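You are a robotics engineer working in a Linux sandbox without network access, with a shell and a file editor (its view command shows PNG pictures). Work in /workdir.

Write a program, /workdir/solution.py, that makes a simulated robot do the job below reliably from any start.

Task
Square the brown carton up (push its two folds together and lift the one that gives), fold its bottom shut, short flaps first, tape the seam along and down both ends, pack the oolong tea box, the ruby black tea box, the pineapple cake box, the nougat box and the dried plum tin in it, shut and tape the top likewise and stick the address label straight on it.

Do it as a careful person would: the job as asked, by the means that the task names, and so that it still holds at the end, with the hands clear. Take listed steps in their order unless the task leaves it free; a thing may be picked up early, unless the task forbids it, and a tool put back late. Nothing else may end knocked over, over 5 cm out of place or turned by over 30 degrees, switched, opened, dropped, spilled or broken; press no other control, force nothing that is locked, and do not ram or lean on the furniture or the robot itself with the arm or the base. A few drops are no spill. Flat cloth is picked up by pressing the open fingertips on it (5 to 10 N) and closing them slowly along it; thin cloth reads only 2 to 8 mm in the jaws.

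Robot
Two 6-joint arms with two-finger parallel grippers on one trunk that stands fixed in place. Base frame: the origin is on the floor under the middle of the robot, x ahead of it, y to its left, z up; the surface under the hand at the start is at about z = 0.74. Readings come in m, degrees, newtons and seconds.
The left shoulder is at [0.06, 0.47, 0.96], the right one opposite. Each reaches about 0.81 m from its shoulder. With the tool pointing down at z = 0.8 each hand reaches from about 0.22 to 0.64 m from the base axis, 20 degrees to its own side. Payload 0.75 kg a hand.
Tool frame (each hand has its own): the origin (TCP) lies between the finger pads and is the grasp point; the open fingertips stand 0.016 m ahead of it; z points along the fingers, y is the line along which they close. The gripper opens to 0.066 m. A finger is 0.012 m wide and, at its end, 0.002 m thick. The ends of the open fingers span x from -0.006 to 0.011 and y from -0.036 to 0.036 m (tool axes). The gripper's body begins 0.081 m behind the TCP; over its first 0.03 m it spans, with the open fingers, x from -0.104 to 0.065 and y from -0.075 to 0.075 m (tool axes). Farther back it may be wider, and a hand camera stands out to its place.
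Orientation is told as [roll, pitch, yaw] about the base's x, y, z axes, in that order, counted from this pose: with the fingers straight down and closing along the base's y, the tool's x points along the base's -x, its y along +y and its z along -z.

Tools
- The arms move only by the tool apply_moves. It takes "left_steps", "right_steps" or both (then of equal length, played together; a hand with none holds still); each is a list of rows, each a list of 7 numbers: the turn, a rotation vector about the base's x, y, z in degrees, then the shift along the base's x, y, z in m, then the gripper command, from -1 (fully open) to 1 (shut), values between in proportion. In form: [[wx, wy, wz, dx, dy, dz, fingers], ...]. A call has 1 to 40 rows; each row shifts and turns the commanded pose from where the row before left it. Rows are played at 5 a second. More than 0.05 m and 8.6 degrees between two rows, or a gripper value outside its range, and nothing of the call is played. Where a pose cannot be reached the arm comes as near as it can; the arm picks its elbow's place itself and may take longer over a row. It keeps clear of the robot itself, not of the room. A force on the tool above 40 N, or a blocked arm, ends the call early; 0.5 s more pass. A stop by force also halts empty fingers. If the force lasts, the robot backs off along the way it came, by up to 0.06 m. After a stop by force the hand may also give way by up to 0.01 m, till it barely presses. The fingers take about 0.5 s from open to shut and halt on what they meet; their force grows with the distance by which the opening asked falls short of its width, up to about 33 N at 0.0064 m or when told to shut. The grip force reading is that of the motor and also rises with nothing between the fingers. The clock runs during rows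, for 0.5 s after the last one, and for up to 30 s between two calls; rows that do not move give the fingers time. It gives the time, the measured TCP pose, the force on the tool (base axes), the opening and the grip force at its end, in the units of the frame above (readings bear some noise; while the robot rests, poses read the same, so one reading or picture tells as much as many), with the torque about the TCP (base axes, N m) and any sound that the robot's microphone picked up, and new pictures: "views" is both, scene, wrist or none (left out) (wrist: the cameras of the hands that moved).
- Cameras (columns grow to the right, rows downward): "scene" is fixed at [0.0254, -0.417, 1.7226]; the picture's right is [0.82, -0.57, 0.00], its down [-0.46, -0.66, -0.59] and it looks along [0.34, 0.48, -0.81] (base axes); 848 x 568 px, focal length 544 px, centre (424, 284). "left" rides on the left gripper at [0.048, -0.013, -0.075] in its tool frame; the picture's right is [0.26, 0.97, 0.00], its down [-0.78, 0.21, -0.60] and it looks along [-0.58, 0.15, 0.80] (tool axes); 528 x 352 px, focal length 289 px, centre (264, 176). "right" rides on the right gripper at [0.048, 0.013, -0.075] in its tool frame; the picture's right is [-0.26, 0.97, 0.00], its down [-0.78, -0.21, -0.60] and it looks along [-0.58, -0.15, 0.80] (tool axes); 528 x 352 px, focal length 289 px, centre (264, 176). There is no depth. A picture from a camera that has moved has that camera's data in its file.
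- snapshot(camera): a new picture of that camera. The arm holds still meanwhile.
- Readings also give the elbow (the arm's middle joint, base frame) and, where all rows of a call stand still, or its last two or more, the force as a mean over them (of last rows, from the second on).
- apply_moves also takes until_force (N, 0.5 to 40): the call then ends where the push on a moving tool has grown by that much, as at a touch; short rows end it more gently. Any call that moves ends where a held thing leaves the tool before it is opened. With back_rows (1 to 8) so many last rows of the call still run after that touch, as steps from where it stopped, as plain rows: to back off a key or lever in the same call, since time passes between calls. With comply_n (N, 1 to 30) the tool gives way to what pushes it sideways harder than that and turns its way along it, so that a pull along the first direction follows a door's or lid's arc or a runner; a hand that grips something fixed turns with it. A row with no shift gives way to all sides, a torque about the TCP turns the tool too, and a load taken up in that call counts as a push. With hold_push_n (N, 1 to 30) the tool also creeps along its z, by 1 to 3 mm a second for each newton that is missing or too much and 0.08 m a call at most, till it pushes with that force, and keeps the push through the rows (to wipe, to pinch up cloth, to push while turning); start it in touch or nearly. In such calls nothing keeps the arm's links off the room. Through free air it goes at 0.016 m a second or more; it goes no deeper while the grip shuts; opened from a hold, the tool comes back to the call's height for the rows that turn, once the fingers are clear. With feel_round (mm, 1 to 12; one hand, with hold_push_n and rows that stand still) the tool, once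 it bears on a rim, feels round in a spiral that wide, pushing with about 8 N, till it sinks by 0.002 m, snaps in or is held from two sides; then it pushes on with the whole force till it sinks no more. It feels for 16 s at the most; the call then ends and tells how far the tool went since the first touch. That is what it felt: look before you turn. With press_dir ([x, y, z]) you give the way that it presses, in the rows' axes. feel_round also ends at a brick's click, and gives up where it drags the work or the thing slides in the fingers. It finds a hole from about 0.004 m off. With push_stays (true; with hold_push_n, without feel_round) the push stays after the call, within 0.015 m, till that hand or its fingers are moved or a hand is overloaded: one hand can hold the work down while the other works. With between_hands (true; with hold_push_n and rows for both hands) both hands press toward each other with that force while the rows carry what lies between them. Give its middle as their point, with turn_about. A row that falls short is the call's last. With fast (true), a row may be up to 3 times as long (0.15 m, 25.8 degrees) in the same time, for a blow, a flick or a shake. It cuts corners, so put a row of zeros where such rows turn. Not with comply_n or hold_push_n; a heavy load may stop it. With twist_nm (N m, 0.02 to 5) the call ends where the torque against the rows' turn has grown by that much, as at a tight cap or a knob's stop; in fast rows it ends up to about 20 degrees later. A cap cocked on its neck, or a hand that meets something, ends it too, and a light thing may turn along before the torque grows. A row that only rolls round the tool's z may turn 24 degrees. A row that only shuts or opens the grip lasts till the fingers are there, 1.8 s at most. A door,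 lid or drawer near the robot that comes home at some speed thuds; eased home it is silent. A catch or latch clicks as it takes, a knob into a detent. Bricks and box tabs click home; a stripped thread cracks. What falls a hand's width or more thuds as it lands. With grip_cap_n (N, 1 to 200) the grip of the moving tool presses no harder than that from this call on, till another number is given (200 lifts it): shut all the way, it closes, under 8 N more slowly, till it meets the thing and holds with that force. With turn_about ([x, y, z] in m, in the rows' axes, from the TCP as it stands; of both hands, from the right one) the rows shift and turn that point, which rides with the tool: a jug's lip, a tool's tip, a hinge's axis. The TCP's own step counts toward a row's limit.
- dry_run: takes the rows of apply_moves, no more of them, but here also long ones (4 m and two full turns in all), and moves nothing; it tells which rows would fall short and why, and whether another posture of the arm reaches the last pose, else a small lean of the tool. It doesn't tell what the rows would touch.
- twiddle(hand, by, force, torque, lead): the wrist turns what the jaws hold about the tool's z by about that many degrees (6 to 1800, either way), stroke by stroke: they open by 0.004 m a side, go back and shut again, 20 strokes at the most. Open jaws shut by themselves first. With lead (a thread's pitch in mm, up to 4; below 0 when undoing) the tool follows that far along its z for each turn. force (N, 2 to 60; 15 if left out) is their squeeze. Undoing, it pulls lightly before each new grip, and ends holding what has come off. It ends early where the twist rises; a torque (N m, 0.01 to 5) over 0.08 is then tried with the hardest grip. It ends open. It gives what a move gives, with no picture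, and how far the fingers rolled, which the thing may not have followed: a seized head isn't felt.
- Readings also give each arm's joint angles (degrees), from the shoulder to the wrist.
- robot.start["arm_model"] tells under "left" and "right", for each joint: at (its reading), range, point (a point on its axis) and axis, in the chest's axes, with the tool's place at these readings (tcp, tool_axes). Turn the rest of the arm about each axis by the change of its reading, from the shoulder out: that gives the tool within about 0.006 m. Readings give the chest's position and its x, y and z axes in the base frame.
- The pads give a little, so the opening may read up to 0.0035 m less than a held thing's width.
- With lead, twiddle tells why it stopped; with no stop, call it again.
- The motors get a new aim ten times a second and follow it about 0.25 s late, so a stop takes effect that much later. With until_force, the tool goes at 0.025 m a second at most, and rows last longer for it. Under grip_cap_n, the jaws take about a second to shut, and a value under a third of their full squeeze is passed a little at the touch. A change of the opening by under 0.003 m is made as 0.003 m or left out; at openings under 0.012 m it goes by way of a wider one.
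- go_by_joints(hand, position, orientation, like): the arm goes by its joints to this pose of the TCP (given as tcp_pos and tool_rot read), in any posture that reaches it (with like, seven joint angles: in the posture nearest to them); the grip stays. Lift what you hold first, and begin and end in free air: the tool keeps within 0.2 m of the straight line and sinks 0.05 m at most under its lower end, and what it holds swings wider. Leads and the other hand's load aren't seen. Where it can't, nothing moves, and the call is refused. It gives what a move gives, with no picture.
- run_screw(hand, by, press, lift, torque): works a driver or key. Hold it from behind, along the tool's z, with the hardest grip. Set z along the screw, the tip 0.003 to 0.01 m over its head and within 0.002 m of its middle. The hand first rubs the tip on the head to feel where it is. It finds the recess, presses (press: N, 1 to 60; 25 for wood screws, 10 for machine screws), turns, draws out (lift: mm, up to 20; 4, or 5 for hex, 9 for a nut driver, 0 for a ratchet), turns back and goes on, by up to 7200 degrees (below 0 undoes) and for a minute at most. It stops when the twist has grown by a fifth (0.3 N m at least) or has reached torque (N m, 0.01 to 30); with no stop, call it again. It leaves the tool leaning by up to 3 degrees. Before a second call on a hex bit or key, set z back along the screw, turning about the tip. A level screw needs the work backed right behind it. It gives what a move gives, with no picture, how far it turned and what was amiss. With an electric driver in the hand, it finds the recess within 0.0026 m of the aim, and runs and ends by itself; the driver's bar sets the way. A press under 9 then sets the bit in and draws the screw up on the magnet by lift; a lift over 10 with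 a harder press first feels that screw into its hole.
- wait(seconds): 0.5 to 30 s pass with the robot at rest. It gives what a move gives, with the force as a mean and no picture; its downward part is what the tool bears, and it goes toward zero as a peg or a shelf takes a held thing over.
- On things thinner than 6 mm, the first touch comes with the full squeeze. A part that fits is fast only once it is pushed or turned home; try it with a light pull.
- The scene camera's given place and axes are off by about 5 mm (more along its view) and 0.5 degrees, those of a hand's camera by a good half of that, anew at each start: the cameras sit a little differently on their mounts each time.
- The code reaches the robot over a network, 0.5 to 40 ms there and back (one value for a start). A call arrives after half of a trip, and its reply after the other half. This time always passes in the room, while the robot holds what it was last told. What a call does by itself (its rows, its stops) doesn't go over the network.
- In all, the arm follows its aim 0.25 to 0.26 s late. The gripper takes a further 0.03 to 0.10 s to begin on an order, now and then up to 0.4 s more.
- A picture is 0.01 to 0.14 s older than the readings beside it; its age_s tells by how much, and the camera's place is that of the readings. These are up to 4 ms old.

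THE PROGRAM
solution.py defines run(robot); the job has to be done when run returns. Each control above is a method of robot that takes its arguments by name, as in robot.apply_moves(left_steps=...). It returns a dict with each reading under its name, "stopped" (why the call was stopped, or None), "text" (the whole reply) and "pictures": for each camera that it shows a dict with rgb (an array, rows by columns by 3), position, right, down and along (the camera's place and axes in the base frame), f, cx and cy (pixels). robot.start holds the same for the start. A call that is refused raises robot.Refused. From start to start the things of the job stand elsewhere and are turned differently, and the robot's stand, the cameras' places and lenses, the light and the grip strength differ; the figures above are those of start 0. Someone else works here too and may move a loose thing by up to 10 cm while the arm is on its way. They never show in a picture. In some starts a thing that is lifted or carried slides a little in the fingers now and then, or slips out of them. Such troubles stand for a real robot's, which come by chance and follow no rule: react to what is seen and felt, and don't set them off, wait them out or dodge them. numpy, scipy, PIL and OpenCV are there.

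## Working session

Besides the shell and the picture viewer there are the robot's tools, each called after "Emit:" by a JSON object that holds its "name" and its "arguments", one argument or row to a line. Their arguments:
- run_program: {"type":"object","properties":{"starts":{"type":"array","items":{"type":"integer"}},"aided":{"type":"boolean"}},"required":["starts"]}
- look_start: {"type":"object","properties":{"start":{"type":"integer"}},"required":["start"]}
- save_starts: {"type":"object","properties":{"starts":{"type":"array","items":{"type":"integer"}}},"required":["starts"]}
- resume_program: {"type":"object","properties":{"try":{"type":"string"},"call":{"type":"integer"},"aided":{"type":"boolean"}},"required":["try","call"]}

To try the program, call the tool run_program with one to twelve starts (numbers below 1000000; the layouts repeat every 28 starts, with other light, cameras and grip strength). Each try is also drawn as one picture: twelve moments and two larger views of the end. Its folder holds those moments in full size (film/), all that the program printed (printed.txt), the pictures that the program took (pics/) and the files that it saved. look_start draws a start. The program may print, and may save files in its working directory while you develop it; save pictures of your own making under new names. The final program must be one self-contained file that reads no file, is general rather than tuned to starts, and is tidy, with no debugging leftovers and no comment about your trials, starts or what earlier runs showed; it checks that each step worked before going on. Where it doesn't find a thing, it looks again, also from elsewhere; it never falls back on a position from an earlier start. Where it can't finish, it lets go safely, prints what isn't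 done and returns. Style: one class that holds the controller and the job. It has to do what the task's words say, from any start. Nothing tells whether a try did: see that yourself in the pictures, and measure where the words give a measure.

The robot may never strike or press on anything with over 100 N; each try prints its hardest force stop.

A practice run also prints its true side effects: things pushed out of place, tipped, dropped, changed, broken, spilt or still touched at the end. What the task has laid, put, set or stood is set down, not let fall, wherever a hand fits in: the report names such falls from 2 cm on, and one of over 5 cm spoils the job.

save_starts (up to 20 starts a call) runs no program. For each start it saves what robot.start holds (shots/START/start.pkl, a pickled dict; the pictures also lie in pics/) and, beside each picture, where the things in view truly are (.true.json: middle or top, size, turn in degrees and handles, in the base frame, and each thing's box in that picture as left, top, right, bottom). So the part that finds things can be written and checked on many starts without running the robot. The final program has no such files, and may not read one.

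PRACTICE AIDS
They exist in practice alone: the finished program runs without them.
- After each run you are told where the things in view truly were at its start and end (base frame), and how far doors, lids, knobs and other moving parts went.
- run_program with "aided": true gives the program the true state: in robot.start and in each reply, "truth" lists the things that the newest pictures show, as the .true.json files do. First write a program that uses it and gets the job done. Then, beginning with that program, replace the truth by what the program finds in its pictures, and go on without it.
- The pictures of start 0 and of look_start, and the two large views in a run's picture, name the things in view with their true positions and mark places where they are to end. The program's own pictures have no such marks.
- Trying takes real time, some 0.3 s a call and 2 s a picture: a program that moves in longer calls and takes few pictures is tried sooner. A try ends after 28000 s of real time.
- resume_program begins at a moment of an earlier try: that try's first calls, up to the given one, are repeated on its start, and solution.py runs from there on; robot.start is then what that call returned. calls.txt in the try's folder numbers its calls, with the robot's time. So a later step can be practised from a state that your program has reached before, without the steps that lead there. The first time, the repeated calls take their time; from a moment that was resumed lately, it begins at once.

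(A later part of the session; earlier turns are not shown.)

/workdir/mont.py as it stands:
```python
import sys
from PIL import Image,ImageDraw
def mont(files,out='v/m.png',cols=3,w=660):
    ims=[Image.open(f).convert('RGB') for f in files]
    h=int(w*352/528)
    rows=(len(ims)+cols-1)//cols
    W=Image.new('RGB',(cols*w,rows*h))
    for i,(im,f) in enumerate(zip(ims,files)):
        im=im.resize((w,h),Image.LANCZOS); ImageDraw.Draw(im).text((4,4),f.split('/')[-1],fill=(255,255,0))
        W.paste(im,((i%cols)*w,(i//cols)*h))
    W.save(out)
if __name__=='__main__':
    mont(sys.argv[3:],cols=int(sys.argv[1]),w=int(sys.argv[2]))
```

View /workdir/v/m.png

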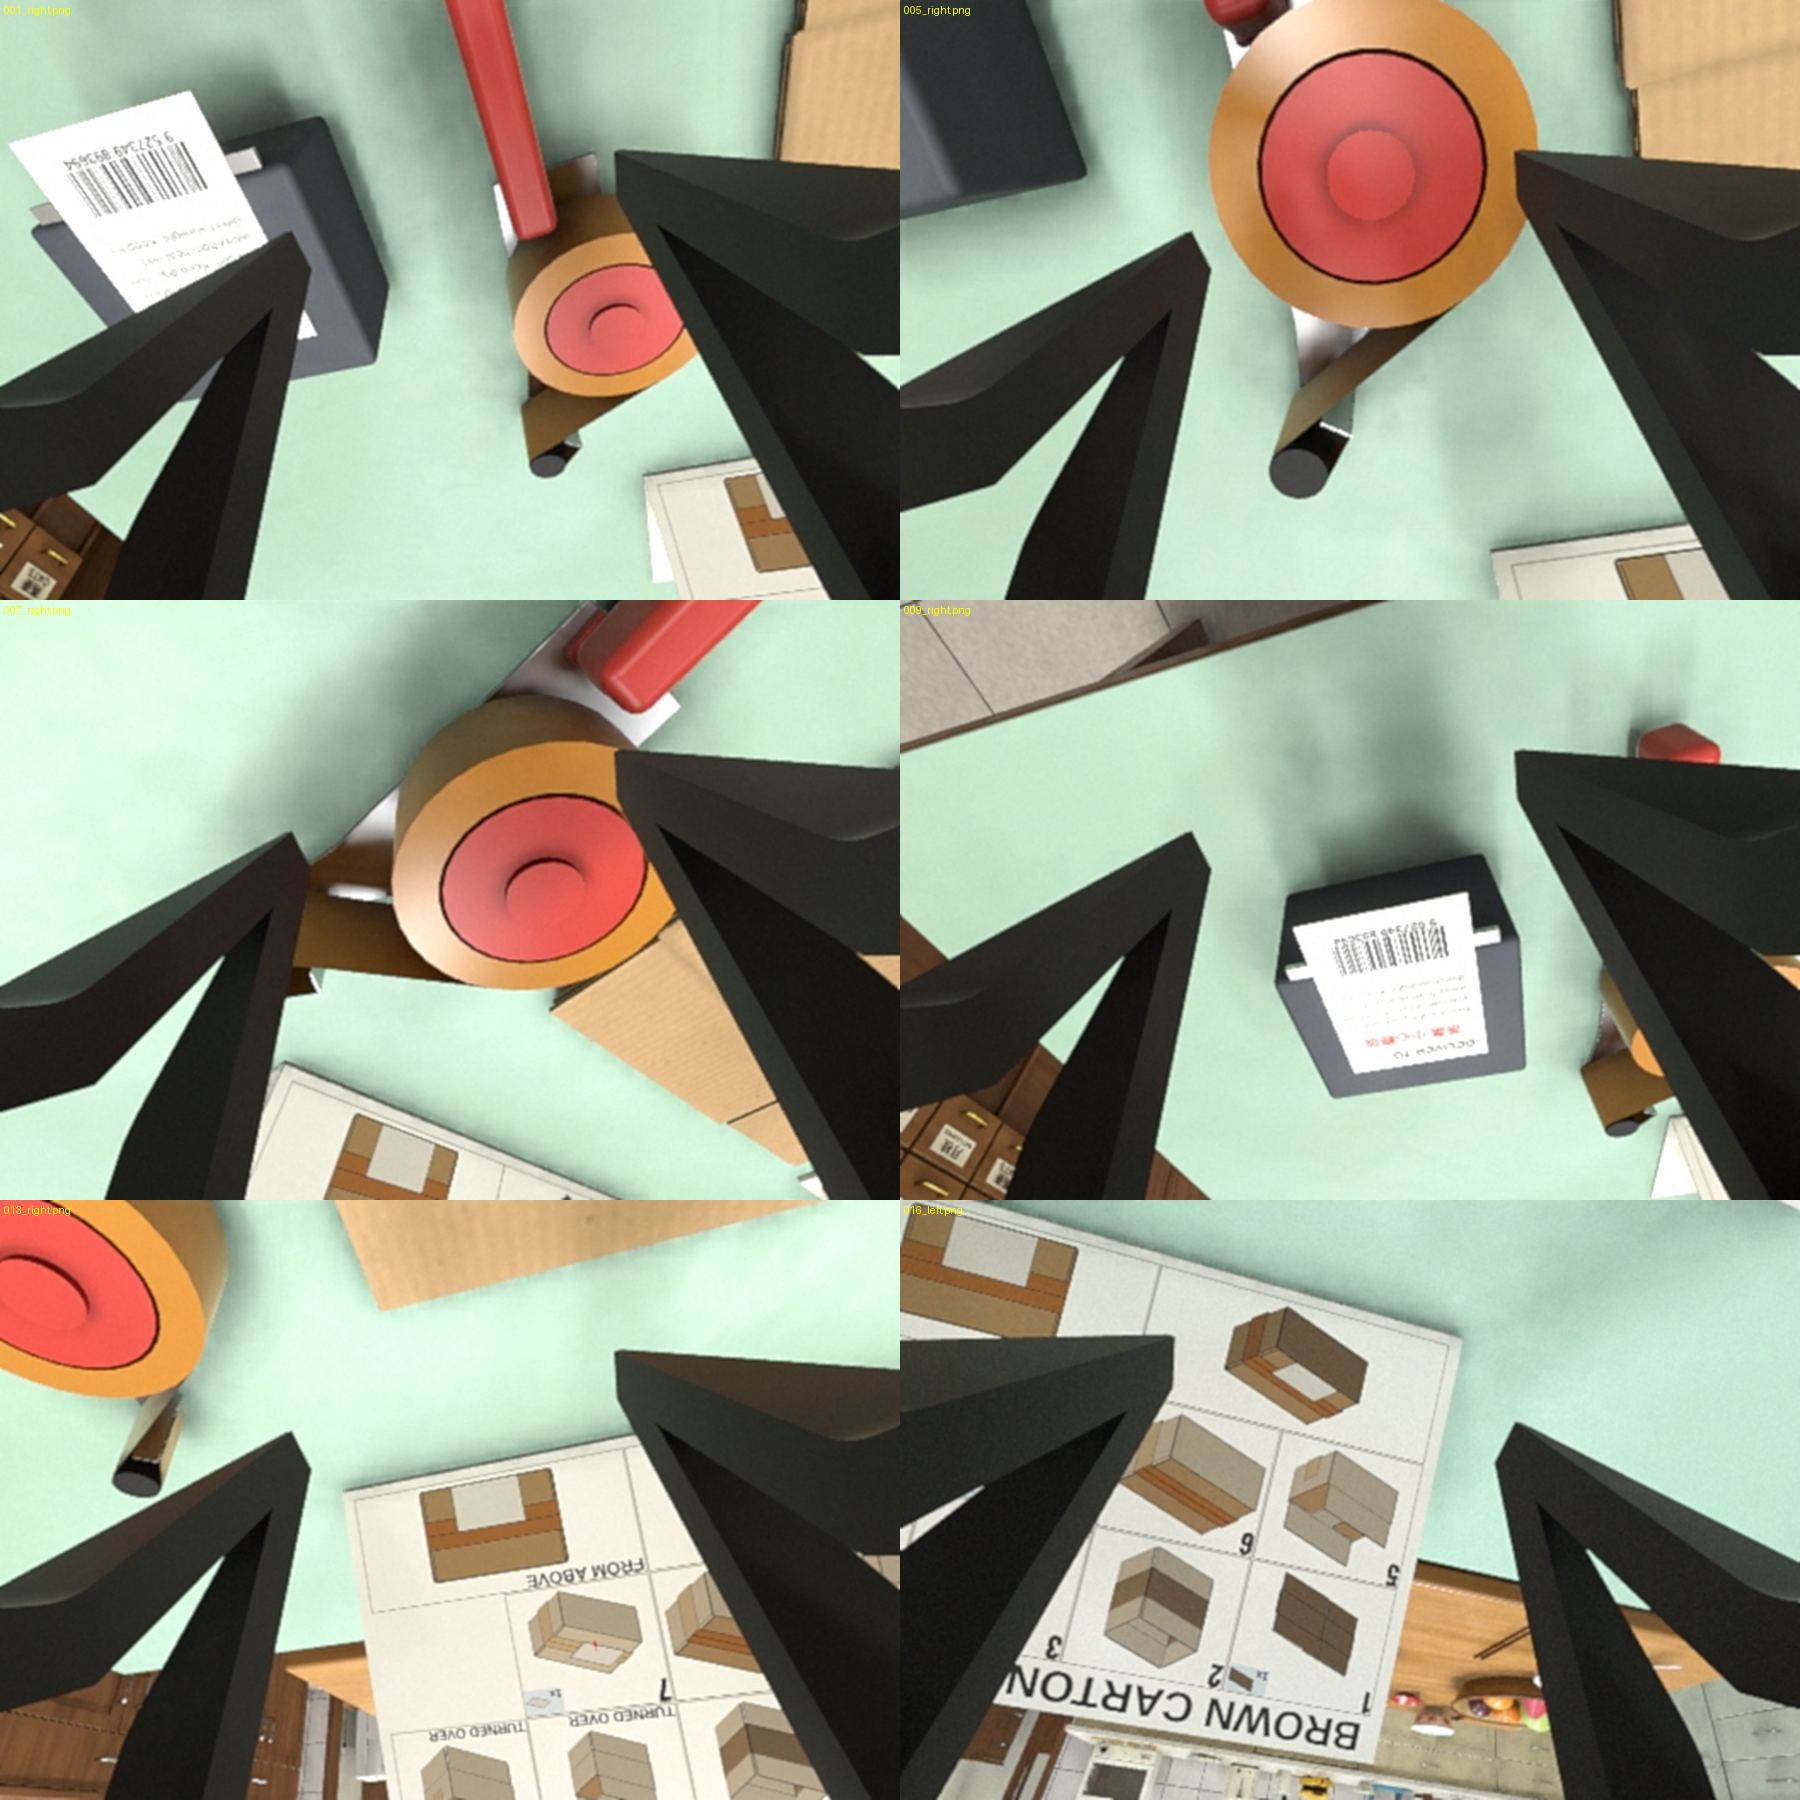

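```bash
cd /workdir; pip list 2>/dev/null | head -40; python3 -c "
import pickle,numpy as np
for s in (0,1,5,9):
    d=pickle.load(open(f'shots/{s}/start.pkl','rb'))
    for h in ('left','right'):
        m=d['arm_model'][h];P=np.array(m['point']);t=np.array(m['tcp'])
        print(s,h,P[1],np.linalg.norm(P[3]-P[1]),np.linalg.norm(P[5]-P[3]),np.linalg.norm(t-P[5]),m['at'],m['axis'][0],m['axis'][4],m['axis'][6], d[h+'_tool_rot'])
import json
for s in range(28):
    d={}
    for c in ('scene','left','right'):
        for x in json.load(open(f'shots/{s}/pics/000_{c}.true.json'))['things']: d[x['name']]=x
    c=np.array(d['brown carton']['centre'][:2]) if 'brown carton' in d else np.zeros(2)
    o=f'{s:2d} {c} '
    for n in ['red tape gun','label feeder','white parts board','oolong tea box','dried plum tin']:
        if n in d: o+=f\"{n[:6]} {np.round(np.array(d[n]['centre'][:2])-c,3)} {d[n]['yaw']} | \"
    print(o)
"
```

```text
0 left [0.06 0.47 0.  ] 0.3058917128658441 0.2999894831489931 0.19970813704003149 [21.22, -17.93, 0.01, 115.52, 0.04, 82.97, 21.17] [0.0, 0.0, -1.0] [-0.924, 0.3587, 0.1321] [0.0093, -0.0029, 1.0] [0.2, 0.5, 0.0]
0 right [ 0.06 -0.47  0.  ] 0.30583556039152804 0.30002668214677175 0.1998099346879429 [-0.09, -3.84, 0.0, 99.03, -0.16, 85.38, -0.09] [0.0, 0.0, 1.0] [0.9959, -0.0015, -0.0905] [-0.01, -0.0028, -0.9999] [-0.2, 0.5, 0.0]
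1 left [0.06 0.47 0.  ] 0.3058979241511783 0.29999481662188765 0.1997042313021935 [29.86, -7.36, 0.0, 102.29, 0.06, 85.45, 29.71] [0.0, 0.0, -1.0] [-0.864, 0.496, 0.086] [0.0063, -0.0024, 1.0] [0.1, 0.3, -0.1]
1 right [ 0.06 -0.47  0.  ] 0.3058467753630893 0.30000401663977766 0.19971802622697835 [63.0, 35.44, 0.0, 36.61, 0.01, 108.74, 62.9] [0.0, 0.0, 1.0] [0.4319, 0.8476, 0.3082] [-0.0064, -0.0122, -0.9999] [-0.7, 0.3, 0.1]
5 left [0.06 0.47 0.  ] 0.30587044643116473 0.3000820887690567 0.1998133378931447 [9.82, -1.98, 0.0, 94.52, -0.08, 88.12, 9.67] [0.0, 0.0, -1.0] [-0.9844, 0.1704, 0.0444] [0.0112, -0.0034, 0.9999] [0.2, 0.6, -0.1]
5 right [ 0.06 -0.47  0.  ] 0.3058911407674305 0.2999968333166202 0.19971354485863 [62.72, 32.38, 0.0, 43.71, -0.02, 104.58, 62.57] [0.0, 0.0, 1.0] [0.4449, 0.8627, 0.2404] [-0.0051, -0.0107, -0.9999] [-0.6, 0.2, 0.1]
9 left [0.06 0.47 0.  ] 0.3058261597705468 0.30002578222546145 0.19980545538097808 [16.13, -7.56, 0.0, 89.15, -0.09, 98.85, 16.0] [0.0, 0.0, -1.0] [-0.9503, 0.2749, -0.1461] [0.0072, -0.0037, 1.0] [0.2, 0.4, -0.1]
9 right [ 0.06 -0.47  0.  ] 0.3058369990697659 0.300004899959984 0.19972526129661214 [57.64, 47.2, 0.0, 29.04, -0.04, 104.67, 57.54] [0.0, 0.0, 1.0] [0.5199, 0.8205, 0.2377] [-0.0079, -0.0138, -0.9999] [-0.8, 0.4, 0.0]
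 0 [0.47  0.155] red ta [ 0.022 -0.373] 3.0 | label  [-0.025 -0.543] -91.0 | white  [-0.015  0.254] -92.0 | oolong [0.085 0.297] -92.0 | dried  [-0.127  0.258] -92.0 | 
 1 [0.423 0.102] white  [-0.012  0.283] -102.0 | oolong [0.094 0.31 ] -102.0 | dried  [-0.121  0.306] -102.0 | 
 2 [0.47  0.155] white  [-0.019  0.278] -91.0 | oolong [0.08  0.324] -91.0 | dried  [-0.131  0.28 ] -91.0 | 
 3 [0.473 0.102] white  [-0.01   0.244] -96.0 | oolong [0.093 0.279] -96.0 | dried  [-0.121  0.256] -96.0 | 
 4 [0.47  0.005] white  [0.002 0.253] -77.0 | oolong [0.088 0.32 ] -77.0 | dried  [-0.107  0.228] -77.0 | 
 5 [0.47  0.105] white  [-0.002  0.233] -86.0 | oolong [0.093 0.287] -86.0 | dried  [-0.113  0.226] -86.0 | 
 6 [0.47  0.005] oolong [0.089 0.29 ] -102.0 | dried  [-0.126  0.288] -102.0 | 
 7 [0.47  0.105] white  [-0.033  0.239] -92.0 | oolong [0.066 0.283] -92.0 | dried  [-0.145  0.243] -92.0 | 
 8 [0.42  0.155] oolong [0.096 0.279] -99.0 | dried  [-0.119  0.264] -99.0 | 
 9 [0.52  0.155] oolong [0.066 0.327] -75.0 | dried  [-0.125  0.229] -75.0 | 
10 [0.47  0.105] white  [0.002 0.261] -93.0 | oolong [0.102 0.303] -93.0 | dried  [-0.11   0.266] -93.0 | 
11 [0.42  0.105] white  [-0.005  0.269] -99.0 | oolong [0.099 0.299] -99.0 | dried  [-0.115  0.287] -99.0 | 
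12 [0.52  0.155] red ta [-0.01  -0.368] 7.0 | white  [-0.014  0.243] -93.0 | oolong [0.086 0.284] -93.0 | dried  [-0.126  0.249] -93.0 | 
13 [0.42  0.155] red ta [ 0.    -0.365] 10.0 | oolong [0.1   0.277] -98.0 | dried  [-0.115  0.258] -98.0 | 
14 [0.475 0.169] red ta [ 0.014 -0.4  ] 4.0 | white  [-0.017  0.24 ] -85.0 | oolong [0.077 0.295] -85.0 | dried  [-0.129  0.231] -85.0 | 
15 [0.42  0.055] white  [-0.016  0.266] -84.0 | oolong [0.077 0.322] -84.0 | dried  [-0.127  0.255] -84.0 | 
16 [0.42  0.205] red ta [ 0.003 -0.364] 2.0 | oolong [0.114 0.316] -93.0 | dried  [-0.098  0.279] -93.0 | 
17 [0.42  0.105] white  [0.004 0.244] -85.0 | oolong [0.097 0.3  ] -85.0 | dried  [-0.108  0.233] -85.0 | 
18 [0.42  0.055] white  [-0.002  0.283] -100.0 | oolong [0.102 0.313] -100.0 | dried  [-0.113  0.302] -100.0 | 
19 [0.47  0.105] white  [0.011 0.273] -109.0 | oolong [0.119 0.285] -109.0 | dried  [-0.095  0.309] -109.0 | 
20 [0.42  0.155] red ta [ 0.    -0.365] 10.0 | label  [ 0.043 -0.531] -85.0 | white  [-0.006  0.228] -91.0 | oolong [0.093 0.273] -91.0 | dried  [-0.118  0.23 ] -91.0 | 
21 [0.52  0.155] red ta [-0.014 -0.378] 2.0 | white  [-0.031  0.249] -90.0 | oolong [0.066 0.297] -90.0 | dried  [-0.143  0.249] -90.0 | 
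22 [0.47  0.155] red ta [ 0.022 -0.352] 2.0 | oolong [0.087 0.319] -94.0 | dried  [-0.126  0.286] -94.0 | 
23 [0.42  0.205] red ta [-0.01  -0.357] 6.0 | white  [-0.021  0.265] -94.0 | oolong [0.079 0.305] -94.0 | dried  [-0.133  0.271] -94.0 | 
24 [0.42  0.155] white  [0.011 0.282] -89.0 | oolong [0.108 0.331] -89.0 | dried  [-0.101  0.279] -89.0 | 
25 [0.42  0.055] white  [-0.024  0.242] -91.0 | oolong [0.075 0.287] -91.0 | dried  [-0.136  0.243] -91.0 | 
26 [0.47  0.205] red ta [ 0.027 -0.358] 3.0 | oolong [0.115 0.291] -91.0 | dried  [-0.096  0.248] -91.0 | 
27 [0. 0.] red ta [ 0.494 -0.161] 9.0 | white  [0.446 0.466] -86.0 | oolong [0.541 0.519] -86.0 | dried  [0.335 0.458] -86.0 | 
```

```bash
cd /workdir; mkdir -p dev; cat > dev/lib.py <<'EOF'
import numpy as np, time, os, pickle, json
from scipy.spatial.transform import Rotation as Rot
from PIL import Image
np.set_printoptions(precision=4,suppress=True,linewidth=200)
R0=np.diag([-1.,1,-1])
HANDS=('left','right')
SH={'left':np.array([0.06,0.47,0.96]),'right':np.array([0.06,-0.47,0.96])}
LO=np.array([-175,-104,2,-175,-105,-175.]);HI=np.array([175,70,178,175,126,175.])
def V(*a): return np.array(a,float)
def unit(v): v=np.asarray(v,float); return v/np.linalg.norm(v)
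def rot(axis,deg): return Rot.from_rotvec(unit(axis)*deg,degrees=True).as_matrix()
def Rx(a): return rot([1,0,0],a)
def Ry(a): return rot([0,1,0],a)
def Rz(a): return rot([0,0,1],a)
def rpy(a): return Rot.from_euler('xyz',a,degrees=True).as_matrix()@R0
def torpy(R): return Rot.from_matrix(R@R0).as_euler('xyz',degrees=True)
def rv(R): return Rot.from_matrix(R).as_rotvec(degrees=True)
def vr(w): return Rot.from_rotvec(w,degrees=True).as_matrix()
def frame(z,y=None,x=None):
    z=unit(z)
    if y is None: y=np.cross(z,x)
    y=unit(np.asarray(y,float)-z*np.dot(y,z))
    return np.column_stack([np.cross(y,z),y,z])
UP=np.hypot(.06,.3);A0=np.degrees(np.arctan2(.06,.3))
def fk(h,q):
    R=Rz(q[0]);e=SH[h]+R@Ry(q[1])@V(.06,0,.3);R=R@Ry(q[1]+q[2]);w=e+R@V(0,0,.3)
    R=R@Rz(q[3])@Ry(q[4])@Rz(q[5])
    return w+R[:,2]*.1998,R,e,w
def ik(h,p,R,near=None):
    """returns q, margin (deg; negative = infeasible), stretch"""
    w=p-.1998*R[:,2]-SH[h];r=np.hypot(w[0],w[1]);d=np.linalg.norm(w)
    q1=np.degrees(np.arctan2(w[1],w[0]))
    dd=min(d,UP+.3-1e-6)
    b=np.degrees(np.arccos(np.clip((dd*dd-UP*UP-.09)/(2*UP*.3),-1,1)))
    a=np.degrees(np.arctan2(r,w[2])-np.arctan2(.3*np.sin(np.radians(b)),UP+.3*np.cos(np.radians(b))))
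    q2=a-A0;q3=b+A0
    M=(Rz(q1)@Ry(q2+q3)).T@R
    q5=np.degrees(np.arccos(np.clip(M[2,2],-1,1)));q4=np.degrees(np.arctan2(M[1,2],M[0,2]));q6=np.degrees(np.arctan2(M[2,1],-M[2,0]))
    wrap=lambda x:(x+180)%360-180
    c=[V(q1,q2,q3,q4,q5,q6),V(q1,q2,q3,wrap(q4+180),-q5,wrap(q6+180))]
    q=c[0] if near is None else min(c,key=lambda x:np.abs(x-near).sum())
    return q,min((q-LO).min(),(HI-q).min()),d
def joints(r,h):
    q=np.array(r[h+'_joint angles'])[[0,1,3,4,5,6]]
    return q*V(-1,1,1,-1,1,-1) if h=='left' else q
def gw(w): return float(np.clip(1-2*w/0.066,-1,1))
class Bot:
    def __init__(s,robot,state=None):
        s.robot=robot;s.r=robot.start;s.n=0;s.mem={}
        s.cmd={h:[s.pos(h),s.ori(h)] for h in HANDS};s.g={h:-1. for h in HANDS}
        if state:
            d=pickle.load(open(state,'rb'));s.cmd=d['cmd'];s.g=d['g'];s.n=d['n'];s.mem=d['mem']
        s.log=open('log.txt','w');s.k=0;s.truth={}
        s.note(s.r)
    def note(s,r):
        for t in r.get('truth') or []: s.truth[t['name']]=t
    def save(s,name):
        pickle.dump(dict(cmd=s.cmd,g=s.g,n=s.n,mem=s.mem),open(f'st_{name}.pkl','wb'));print('SAVED',name,'call',s.n)
    def pos(s,h): return np.array(s.r[h+'_tcp_pos'])
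    def ori(s,h): return rpy(s.r[h+'_tool_rot'])
    def call(s,name,**kw):
        r=getattr(s.robot,name)(**kw);s.n+=1
        s.log.write(f'--- {s.n} {name} { {k:v for k,v in kw.items() if "steps" not in k} }\n{r["text"]}\n');s.log.flush()
        if 'time_s' in r: s.r=r
        s.note(r)
        return r
    def pic(s,cam,name=None):
        r=s.call('snapshot',camera=cam);p=r['pictures'][cam]
        s.k+=1;name=f'p{s.k:02d}_{name or ""}_{cam}'
        Image.fromarray(p['rgb']).save(name+'.png')
        pickle.dump(dict(pic=p,r={k:v for k,v in s.r.items() if k!='pictures'},truth=r.get('truth')),open(name+'.pkl','wb'))
        return p
    def flaps(s,r=None):
        o=''
        for n,t in sorted(s.truth.items()):
            if 'now' in t: o+=f"{''.join(w[0] for w in n.split()[2:]) if 'back' not in n else 'K'+''.join(w[0] for w in n.split()[3:])}={t['now']:.0f} "
        t=s.truth.get('brown carton')
        if t: o+=f" C{t['centre']} y{t['yaw']} t{t['tilt']}"
        return o
    def go(s,left=None,right=None,v=0.04,w=8,hold=0,say='',**kw):
        """each hand: a waypoint (p,R,g) or a list of them; None keeps"""
        P={h:(x if isinstance(x,list) else [x]) for h,x in (('left',left),('right',right)) if x is not None}
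        m=max(len(x) for x in P.values())
        cur={h:[s.cmd[h][0],s.cmd[h][1],s.g[h]] for h in P};rows={h:[] for h in P};poses={h:[] for h in P}
        for i in range(m):
            seg={};n=1
            for h in P:
                t=tuple(P[h][min(i,len(P[h])-1)])+(None,)*3
                p=cur[h][0] if t[0] is None else np.array(t[0],float);R=cur[h][1] if t[1] is None else t[1];g=cur[h][2] if t[2] is None else t[2]
                seg[h]=(p-cur[h][0],rv(R@cur[h][1].T),g,p,R)
                n=max(n,int(np.ceil(max(np.linalg.norm(seg[h][0])/v,np.linalg.norm(seg[h][1])/w)-1e-6)))
            for h in P:
                d,ww,g,p,R=seg[h]
                for k in range(1,n+1):
                    rows[h].append([*map(float,ww/n),*map(float,d/n),float(g)]);poses[h].append([cur[h][0]+d*k/n,vr(ww*k/n)@cur[h][1],g])
                cur[h]=[p,R,g]
        for h in P:
            rows[h]+=[[0,0,0,0,0,0,float(cur[h][2])]]*hold;poses[h]+=[cur[h]]*hold
            q=joints(s.r,h)
            for p,R,g in poses[h]:
                q2,mg,d=ik(h,p,R,q)
                if mg<0 or d>0.6 or np.abs(q2-q).max()>60: print('  !! IK',h,p,torpy(R).round(),q2.round(),round(d,3));break
                q=q2
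        N=len(rows[next(iter(P))])
        for a in range(0,N,40):
            r=s.call('apply_moves',**{h+'_steps':rows[h][a:a+40] for h in P},**kw)
            for h in P:
                p,R,g=poses[h][min(a+40,N)-1];s.cmd[h]=[p,R];s.g[h]=g
            if r['stopped']:
                for h in P: s.cmd[h]=[s.pos(h),s.ori(h)]
                break
        o=f'[{s.n}] {r["time_s"]:.0f}s {say} '
        for h in P: o+=f"{h[0]}:{s.pos(h)} e{((s.pos(h)-s.cmd[h][0])*1000).round()} r{rv(s.ori(h)@s.cmd[h][1].T).round(1)} F{r[h+'_force']} w{r[h+'_gripper_width']} "
        ex=[l for l in r['text'].split('\n') if not l.startswith(('time_s','left_','right_','chest','left joints','right joints'))]
        print(o,' | '.join(ex),flush=True)
        return r
    def rel(s,h,d,g=None,**kw): return s.go(**{h:(s.cmd[h][0]+np.array(d),None,g)},**kw)
    def grip(s,h,g,hold=2,**kw): return s.go(**{h:(None,None,g)},hold=hold,**kw)
EOF
cat > solution.py <<'EOF'
import sys; sys.path.insert(0,'/workdir/dev')
from lib import *
def run(robot):
    b=Bot(robot)
    T=0.74
    # command semantics
    b.go(right=([0.45,-0.3,1.0],rpy([0,0,0]),1),left=([0.42,0.30,0.95],rpy([0,0,0]),1))
    RL=rpy([-25,0,0]);RR=rpy([35,0,0])
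    b.go(right=([0.47,-0.13,0.85],RR),left=([0.47,0.285,0.85],RL))
    b.go(right=([0.47,-0.13,0.775],RR),left=([0.47,0.285,0.775],RL),hold=2)
    b.pic('left','pre');b.pic('right','pre')
    b.rel('right',[0,0,-0.04],until_force=5,v=0.005)
    b.rel('right',[0,0,0],hold=3)
    b.rel('right',[0,0,0.02],hold=3)
    b.rel('right',[0,0,-0.04],until_force=10,v=0.003)
    b.rel('right',[0,0,0],hold=3)
    b.rel('left',[0,0,-0.04],until_force=8,v=0.003)
    b.rel('left',[0,0,0],hold=3)
    b.pic('left','down');b.pic('right','down');b.pic('scene')
    b.save('down')
    zr=b.pos('right')[2];zl=b.pos('left')[2]
    b.go(left=([0.47,0.268,zl],),right=([0.47,-0.11,zr],),v=0.005)
    b.pic('left');b.pic('right');print(b.flaps())
    for a in (15,30,45,60,75,90,105,120):
        t=np.radians(a)
        b.go(right=([0.47,0.045-0.15*np.cos(t),zr+0.15*np.sin(t)-0.02*np.sin(t)],),v=0.01,say=f'a{a}')
        b.pic('scene',f'a{a}');print(b.flaps())
    b.save('sq')
    b.rel('right',[0,-0.15,0.0],v=0.01)
    b.pic('scene',f'rel');print(b.flaps())
EOF
```

```text
(no output)
```

Emit:
{"name": "run_program", "arguments": {
  "starts": [0],
  "aided": true
}}

```text
start 0: the program ran to its end; ended at 35 s after 36 calls; force stops 0; side effects: parcel is still touched; picture: runs/004_start0/film.png
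truly, at the start (base frame, m): brown carton middle [0.47, 0.155, 0.742], turned -90.0 degrees; oolong tea box middle [0.555, 0.452, 0.766], turned -92.0 degrees; brown carton inside top [0.425, 0.155, 0.818], turned -90.0 degrees; ruby black tea box middle [0.551, 0.358, 0.766], turned -92.0 degrees; pineapple cake box middle [0.442, 0.456, 0.764], turned -92.0 degrees; nougat box middle [0.438, 0.362, 0.764], turned -92.0 degrees; dried plum tin middle [0.343, 0.413, 0.766], turned -92.0 degrees; address label middle [0.419, -0.387, 0.815], turned -91.0 degrees; label feeder middle [0.445, -0.388, 0.777], turned -91.0 degrees; white parts board middle [0.455, 0.409, 0.743], turned -92.0 degrees; brown carton left bottom flap middle [0.385, 0.19, 0.748], turned to 0.0 degrees (shut 90.0, open 0.0); brown carton front bottom flap middle [0.381, 0.155, 0.742], turned to 0.0 degrees (shut 90.0, open 0.0); brown carton left wall middle [0.47, 0.19, 0.748], turned to 2.0 degrees (shut 90.0, open 0.0); red tape gun middle [0.492, -0.218, 0.769], turned 3.0 degrees; brown carton left top flap middle [0.555, 0.19, 0.748], turned to 0.0 degrees (shut 90.0, open 0.0); brown carton front top flap middle [0.559, 0.155, 0.742], turned to 0.0 degrees (shut 90.0, open 0.0)
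truly, at the end (base frame, m): brown carton middle [0.47, 0.153, 0.742], turned -90.0 degrees; oolong tea box middle [0.555, 0.452, 0.766], turned -92.0 degrees; brown carton inside top [0.425, 0.153, 0.818], turned -90.0 degrees; ruby black tea box middle [0.551, 0.358, 0.766], turned -92.0 degrees; pineapple cake box middle [0.442, 0.456, 0.764], turned -92.0 degrees; nougat box middle [0.438, 0.362, 0.764], turned -92.0 degrees; dried plum tin middle [0.343, 0.413, 0.766], turned -92.0 degrees; address label middle [0.419, -0.387, 0.815], turned -91.0 degrees; brown carton left wall middle [0.47, 0.188, 0.748], turned to 2.0 degrees (shut 90.0, open 0.0); brown carton left bottom flap middle [0.385, 0.188, 0.748], turned to 0.0 degrees (shut 90.0, open 0.0); brown carton left top flap middle [0.555, 0.188, 0.748], turned to 0.0 degrees (shut 90.0, open 0.0); white parts board middle [0.455, 0.409, 0.743], turned -92.0 degrees; brown carton front bottom flap middle [0.381, 0.153, 0.742], turned to 0.0 degrees (shut 90.0, open 0.0); brown carton front top flap middle [0.559, 0.153, 0.742], turned to 0.0 degrees (shut 90.0, open 0.0); brown carton back wall middle [0.47, 0.003, 0.751], turned to 178.0 degrees (shut 90.0, open 0.0); brown carton back top flap middle [0.559, 0.003, 0.751], turned to 0.0 degrees (shut 90.0, open 0.0)
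truly, parts that move: brown carton left bottom flap turns from 90 (shut) to 0 (open) degrees: 0 at the start, 0 to 0 on the way, 0 at the end; brown carton front bottom flap turns from 90 (shut) to 0 (open) degrees: 0 at the start, 0 to 0 on the way, 0 at the end; brown carton left wall turns from 90 (shut) to 0 (open) degrees: 2 at the start, 2 to 2 on the way, 2 at the end; brown carton left top flap turns from 90 (shut) to 0 (open) degrees: 0 at the start, 0 to 0 on the way, 0 at the end; brown carton front top flap turns from 90 (shut) to 0 (open) degrees: 0 at the start, 0 to 0 on the way, 0 at the end; brown carton back wall turns from 90 (shut) to 0 (open) degrees: 178 at the start, 178 to 178 on the way, 178 at the end; brown carton back top flap turns from 90 (shut) to 0 (open) degrees: 0 at the start, 0 to 0 on the way, 0 at the end; brown carton right wall turns from 90 (shut) to 0 (open) degrees: 2 at the start, 2 to 2 on the way, 2 at the end
by as much as was asked; the commanded pose now lies on the row's line, as far along as the tool got
[12] 17s  l:[0.4714 0.2852 0.756 ] e[-0.  0.  0.] r[0. 0. 0.] F[2.0, -0.2, 3.1] w0.0  
SAVED down call 15
[16] 19s  l:[0.4667 0.2707 0.7567] e[-3.  3.  1.] r[ 0.3  0.2 -0.4] F[-3.2, 2.2, -0.2] w0.0 r:[ 0.4704 -0.112   0.7821] e[ 0. -2.  5.] r[0. 0. 0.] F[-4.3, -3.4, 1.8] w0.0  
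Ktf=0 Kw=178 fbf=0 ftf=0 lbf=0 ltf=0 lw=2 rw=2  C[0.47, 0.154, 0.742] y-90.0 t0
[19] 21s a15 r:[ 0.4666 -0.1049  0.7933] e[ -3.  -5. -18.] r[-1.2  1.7 -0.2] F[-1.0, -0.1, -3.0] w0.0  
Ktf=0 Kw=178 fbf=0 ftf=0 lbf=0 ltf=0 lw=2 rw=2  C[0.47, 0.154, 0.742] y-90.0 t0
[21] 22s a30 r:[ 0.4695 -0.0909  0.8247] e[ -1.  -6. -18.] r[-1.3  1.7 -0.2] F[-1.7, -0.7, -2.5] w0.0  
Ktf=0 Kw=178 fbf=0 ftf=0 lbf=0 ltf=0 lw=2 rw=2  C[0.47, 0.154, 0.742] y-90.0 t0
[23] 24s a45 r:[ 0.4687 -0.065   0.8517] e[ -1.  -4. -18.] r[-1.4  1.6 -0.1] F[-0.6, -1.0, -2.4] w0.0  
Ktf=0 Kw=178 fbf=0 ftf=0 lbf=0 ltf=0 lw=2 rw=2  C[0.47, 0.154, 0.742] y-90.0 t0
[25] 25s a60 r:[ 0.4722 -0.0326  0.8913] e[ 2. -3.  1.] r[-0.2 -0.1 -0.2] F[-4.7, -4.4, 0.0] w0.0  
Ktf=0 Kw=178 fbf=0 ftf=0 lbf=0 ltf=0 lw=2 rw=2  C[0.47, 0.154, 0.742] y-90.0 t0
[27] 27s a75 r:[0.4745 0.0039 0.9037] e[ 5. -2.  1.] r[-0.2 -0.2 -0.1] F[-6.0, -5.6, -0.6] w0.0  
Ktf=0 Kw=178 fbf=0 ftf=0 lbf=0 ltf=0 lw=2 rw=2  C[0.47, 0.154, 0.742] y-90.0 t0
[29] 28s a90 r:[0.4734 0.0432 0.9085] e[ 3. -2.  1.] r[-0.3 -0.2 -0.1] F[-7.2, -6.6, -0.9] w0.0  
Ktf=0 Kw=178 fbf=0 ftf=0 lbf=0 ltf=0 lw=2 rw=2  C[0.47, 0.153, 0.742] y-90.0 t0
  !! IK right [0.47   0.0838 0.9032] [36. -2.  0.] [47. 65. 19. 24. 69. 43.] 0.604
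[31] 30s a105 r:[0.4749 0.0815 0.902 ] e[ 5. -2. -1.] r[-0.3 -0.3 -0.2] F[-2.0, -1.9, 1.2] w0.0  
Ktf=0 Kw=178 fbf=0 ftf=0 lbf=0 ltf=0 lw=2 rw=2  C[0.47, 0.153, 0.742] y-90.0 t0
  !! IK right [0.47   0.0929 0.8999] [36. -2.  0.] [48. 69. 12. 23. 72. 45.] 0.61
[33] 31s a120 r:[0.4748 0.0816 0.9015] e[  5. -38.  11.] r[-0.3 -0.3 -0.1] F[-1.9, -1.3, 0.7] w0.0  right hand out of reach, approached as far as the arm can: row 1 (row 1: joint 2 at its end (1 is at the shoulder); short by 0.012 m and 0.0 degrees)
Ktf=0 Kw=178 fbf=0 ftf=0 lbf=0 ltf=0 lw=2 rw=2  C[0.47, 0.153, 0.742] y-90.0 t0
SAVED sq call 34
  !! IK right [0.47   0.11   0.8902] [36. -2.  0.] [49. 70. 12. 23. 70. 46.] 0.622
[35] 35s  r:[ 0.469  -0.0665  0.887 ] e[ -1. -36.  -3.] r[-1.2  1.3  0.2] F[6.5, 4.1, -0.7] w0.0  
Ktf=0 Kw=178 fbf=0 ftf=0 lbf=0 ltf=0 lw=2 rw=2  C[0.47, 0.153, 0.742] y-90.0 t0
```

```bash
cd /workdir; head -22 runs/004_start0/printed.txt | cut -c1-600; python3 mont.py 2 700 runs/004_start0/p0{1,2,3,4,6,7}*.png
```

```text
[1] 2s  l:[0.4156 0.3029 0.9494] e[-4.  3. -1.] r[0.1 0.2 0.1] F[-4.6, 1.5, -1.1] w0.0 r:[ 0.4484 -0.3034  0.9995] e[-2. -3. -0.] r[-0.3 -0.2 -0. ] F[-5.1, -2.4, -2.1] w0.0  
[2] 3s  l:[0.469  0.2863 0.8518] e[-1.  1.  2.] r[ 0.4 -0.5  0.1] F[1.4, 0.1, 1.4] w0.0 r:[ 0.4683 -0.1319  0.8469] e[-2. -2. -3.] r[-1.2  0.4 -0.4] F[-4.3, -3.0, 0.6] w0.0  
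[3] 5s  l:[0.4713 0.2852 0.7767] e[1. 0. 2.] r[ 0.  -0.3  0.6] F[1.2, 0.0, 1.7] w0.0 r:[ 0.469  -0.1297  0.7788] e[-1.  0.  4.] r[-0.2 -0.4 -0.5] F[0.5, 0.6, 4.5] w0.0  
[6] 6s  r:[ 0.4697 -0.127   0.7778] e[0. 0. 0.] r[0. 0. 0.] F[0.3, 0.2, 3.1] w0.0  stopped in row 3 (right hand): the force on the tool changed by as much as was asked; the commanded pose now lies on the row's line, as far along as the tool got
[7] 7s  r:[ 0.4696 -0.1271  0.7778] e[-0. -0.  0.] r[0.  0.  0.1] F[0.0, 1.4, 3.1] w0.0  
[8] 9s  r:[ 0.466  -0.1298  0.7845] e[ -4.  -3. -13.] r[-0.9  1.3  0.1] F[2.0, 1.2, -2.7] w0.0  
[9] 12s  r:[ 0.4712 -0.1248  0.7777] e[0. 0. 0.] r[0. 0. 0.] F[0.0, 1.6, 2.8] w0.0  stopped in row 14 (right hand): the force on the tool changed by as much as was asked; the commanded pose now lies on the row's line, as far along as the tool got
[10] 13s  r:[ 0.471  -0.1249  0.7776] e[-0. -0. -0.] r[-0.1 -0.   0.1] F[0.4, 1.7, 1.1] w0.0  
[11] 16s  l:[0.4715 0.2852 0.756 ] e[0. 0. 0.] r[0. 0. 0.] F[-1.7, 1.2, 3.2] w0.0  stopped in row 11 (left hand): the force on the tool changed by as much as was asked; the commanded pose now lies on the row's line, as far along as the tool got
[12] 17s  l:[0.4714 0.2852 0.756 ] e[-0.  0.  0.] r[0. 0. 0.] F[2.0, -0.2, 3.1] w0.0  
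SAVED down call 15
[16] 19s  l:[0.4667 0.2707 0.7567] e[-3.  3.  1.] r[ 0.3  0.2 -0.4] F[-3.2, 2.2, -0.2] w0.0 r:[ 0.4704 -0.112   0.7821] e[ 0. -2.  5.] r[0. 0. 0.] F[-4.3, -3.4, 1.8] w0.0  
Ktf=0 Kw=178 fbf=0 ftf=0 lbf=0 ltf=0 lw=2 rw=2  C[0.47, 0.154, 0.742] y-90.0 t0
[19] 21s a15 r:[ 0.4666 -0.1049  0.7933] e[ -3.  -5. -18.] r[-1.2  1.7 -0.2] F[-1.0, -0.1, -3.0] w0.0  
Ktf=0 Kw=178 fbf=0 ftf=0 lbf=0 ltf=0 lw=2 rw=2  C[0.47, 0.154, 0.742] y-90.0 t0
[21] 22s a30 r:[ 0.4695 -0.0909  0.8247] e[ -1.  -6. -18.] r[-1.3  1.7 -0.2] F[-1.7, -0.7, -2.5] w0.0  
Ktf=0 Kw=178 fbf=0 ftf=0 lbf=0 ltf=0 lw=2 rw=2  C[0.47, 0.154, 0.742] y-90.0 t0
[23] 24s a45 r:[ 0.4687 -0.065   0.8517] e[ -1.  -4. -18.] r[-1.4  1.6 -0.1] F[-0.6, -1.0, -2.4] w0.0  
Ktf=0 Kw=178 fbf=0 ftf=0 lbf=0 ltf=0 lw=2 rw=2  C[0.47, 0.154, 0.742] y-90.0 t0
[25] 25s a60 r:[ 0.4722 -0.0326  0.8913] e[ 2. -3.  1.] r[-0.2 -0.1 -0.2] F[-4.7, -4.4, 0.0] w0.0  
Ktf=0 Kw=178 fbf=0 ftf=0 lbf=0 ltf=0 lw=2 rw=2  C[0.47, 0.154, 0.742] y-90.0 t0
[27] 27s a75 r:[0.4745 0.0039 0.9037] e[ 5. -2.  1.] r[-0.2 -0.2 -0.1] F[-6.0, -5.6, -0.6] w0.0  
```

View /workdir/v/m.png

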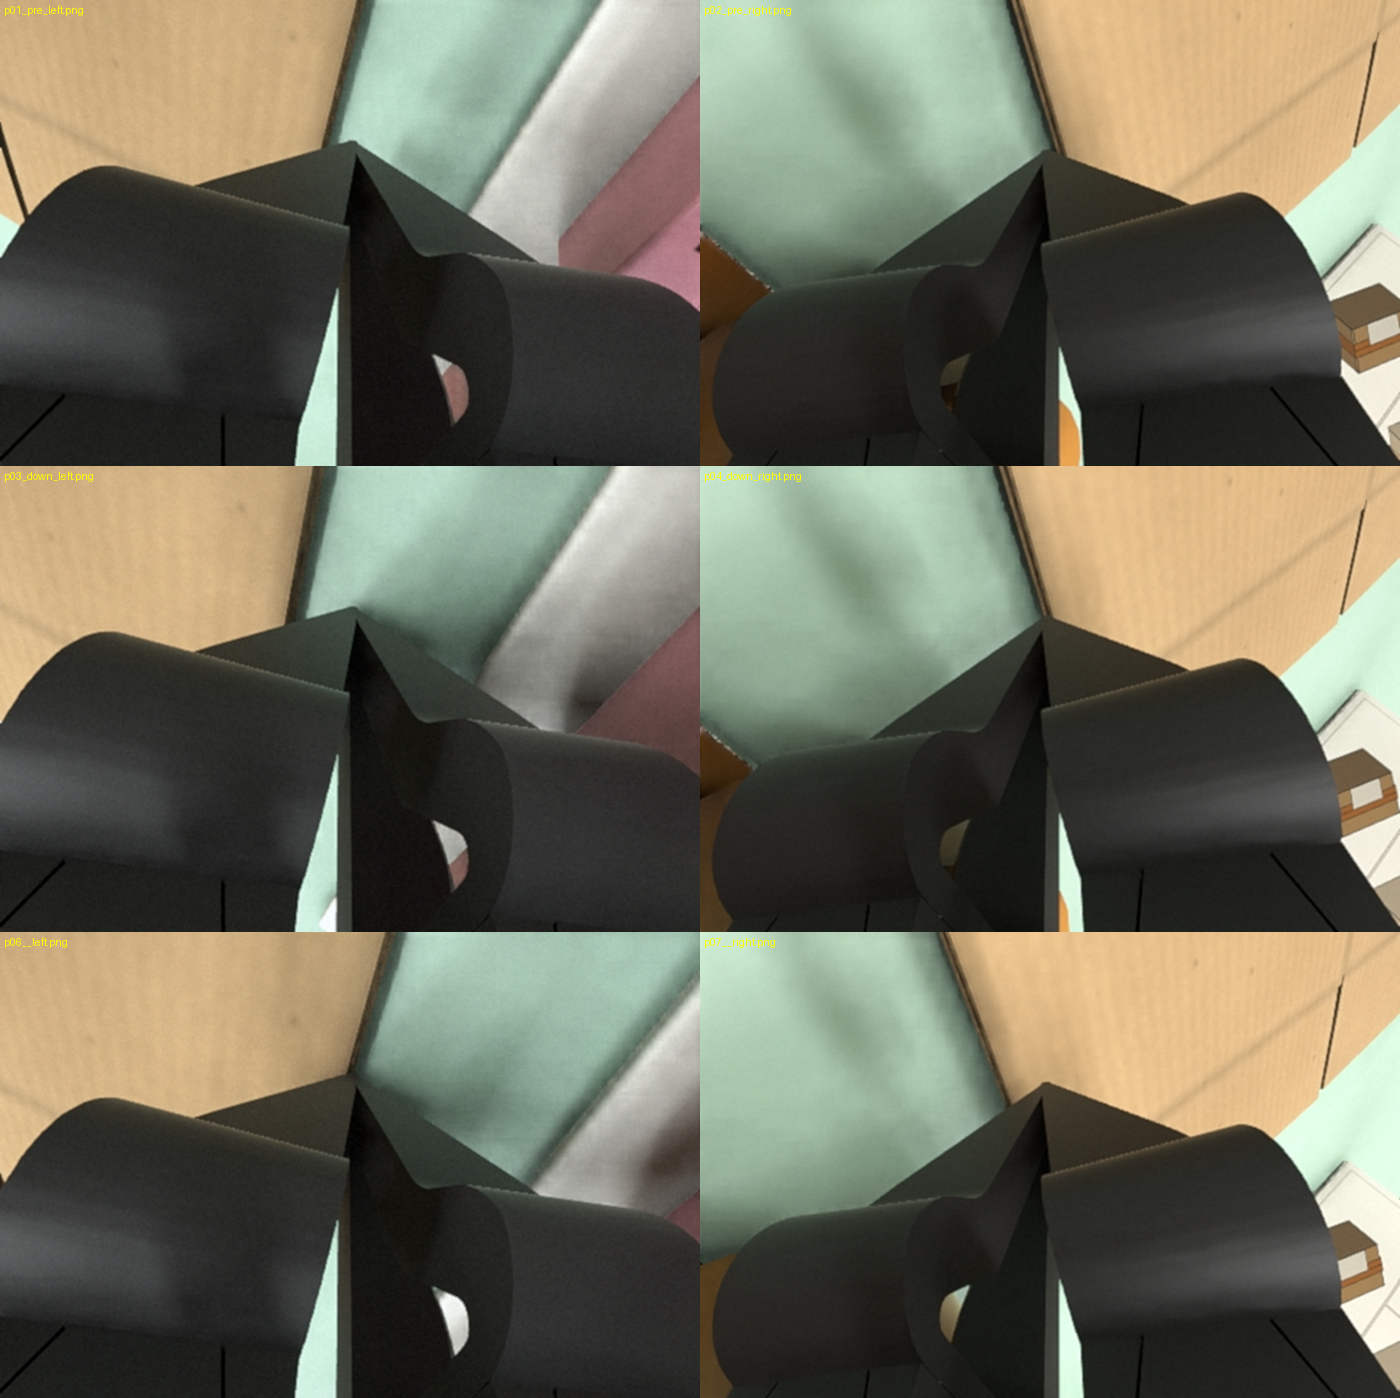

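```bash
cd /workdir; python3 - <<'EOF'
s=open('dev/lib.py').read()
s=s.replace("""                for h in P: s.cmd[h]=[s.pos(h),s.ori(h)]
                break""","""                import re
                k=a+int(re.search(r'row (\\d+)',r['stopped']).group(1))-1 if 'row' in r['stopped'] else a
                for h in P:
                    pts=[start[h]]+poses[h];best=None
                    for j in range(max(a,k-3),min(k+1,len(pts)-1)):
                        d=pts[j+1][0]-pts[j][0];t=np.clip(np.dot(s.pos(h)-pts[j][0],d)/max(d@d,1e-12),0,1)
                        c=pts[j][0]+t*d;e=np.linalg.norm(c-s.pos(h))
                        if best is None or e<best[0]: best=(e,c,vr(rv(pts[j+1][1]@pts[j][1].T)*t)@pts[j][1])
                    s.cmd[h]=[best[1],best[2]]
                break""")
s=s.replace("rows={h:[] for h in P};","start=dict(cur);rows={h:[] for h in P};")
open('dev/lib.py','w').write(s)
EOF
cat > solution.py <<'EOF'
import sys; sys.path.insert(0,'/workdir/dev')
from lib import *
def run(robot):
    b=Bot(robot)
    T=0.74
    RL=rpy([-15,0,0]);RR=rpy([15,-10,0])
    b.go(right=([0.44,-0.13,0.9],RR,1),left=([0.44,0.285,0.9],RL,1))
    for d in ([0,0,-.03],[0,0,0],[0,0,.005],[0,0,.005],[0,0,.01],[0,0,0],[0,0,.02],[0,0,0],[0,0,-.005],[0,0,-.005],[0,0,-.01],[0,.005,0],[0,.01,0],[0,-.005,0],[0,-.01,0]):
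        b.rel('right',d,say=str(d))
    b.go(right=([0.44,-0.125,0.78],RR),left=([0.44,0.28,0.78],RL),hold=2)
    b.rel('right',[0,0,-0.04],until_force=5,v=0.005)
    b.rel('left',[0,0,-0.04],until_force=5,v=0.005)
    b.save('down')
    zr=b.pos('right')[2];zl=b.pos('left')[2]
    b.go(left=([0.44,0.268,zl],),right=([0.44,-0.108,zr],),v=0.005)
    b.pic('left');b.pic('right');print(b.flaps())
    b.go(right=([0.44,-0.09,zr],),v=0.003)
    b.pic('left');b.pic('right');print(b.flaps())
    for a,r in ((15,15),(30,20),(45,30),(60,40),(75,50),(90,60),(105,65),(120,70)):
        t=np.radians(a)
        b.go(right=([0.44,0.045-0.135*np.cos(t),zr+0.125*np.sin(t)],rpy([r,-10,0])),v=0.01,say=f'a{a}')
        b.pic('scene',f'a{a}');print(b.flaps())
    b.save('sq')
    b.rel('right',[0,-0.18,0.0],v=0.01)
    b.pic('scene',f'rel');print(b.flaps())
EOF
```

```text
(no output)
```

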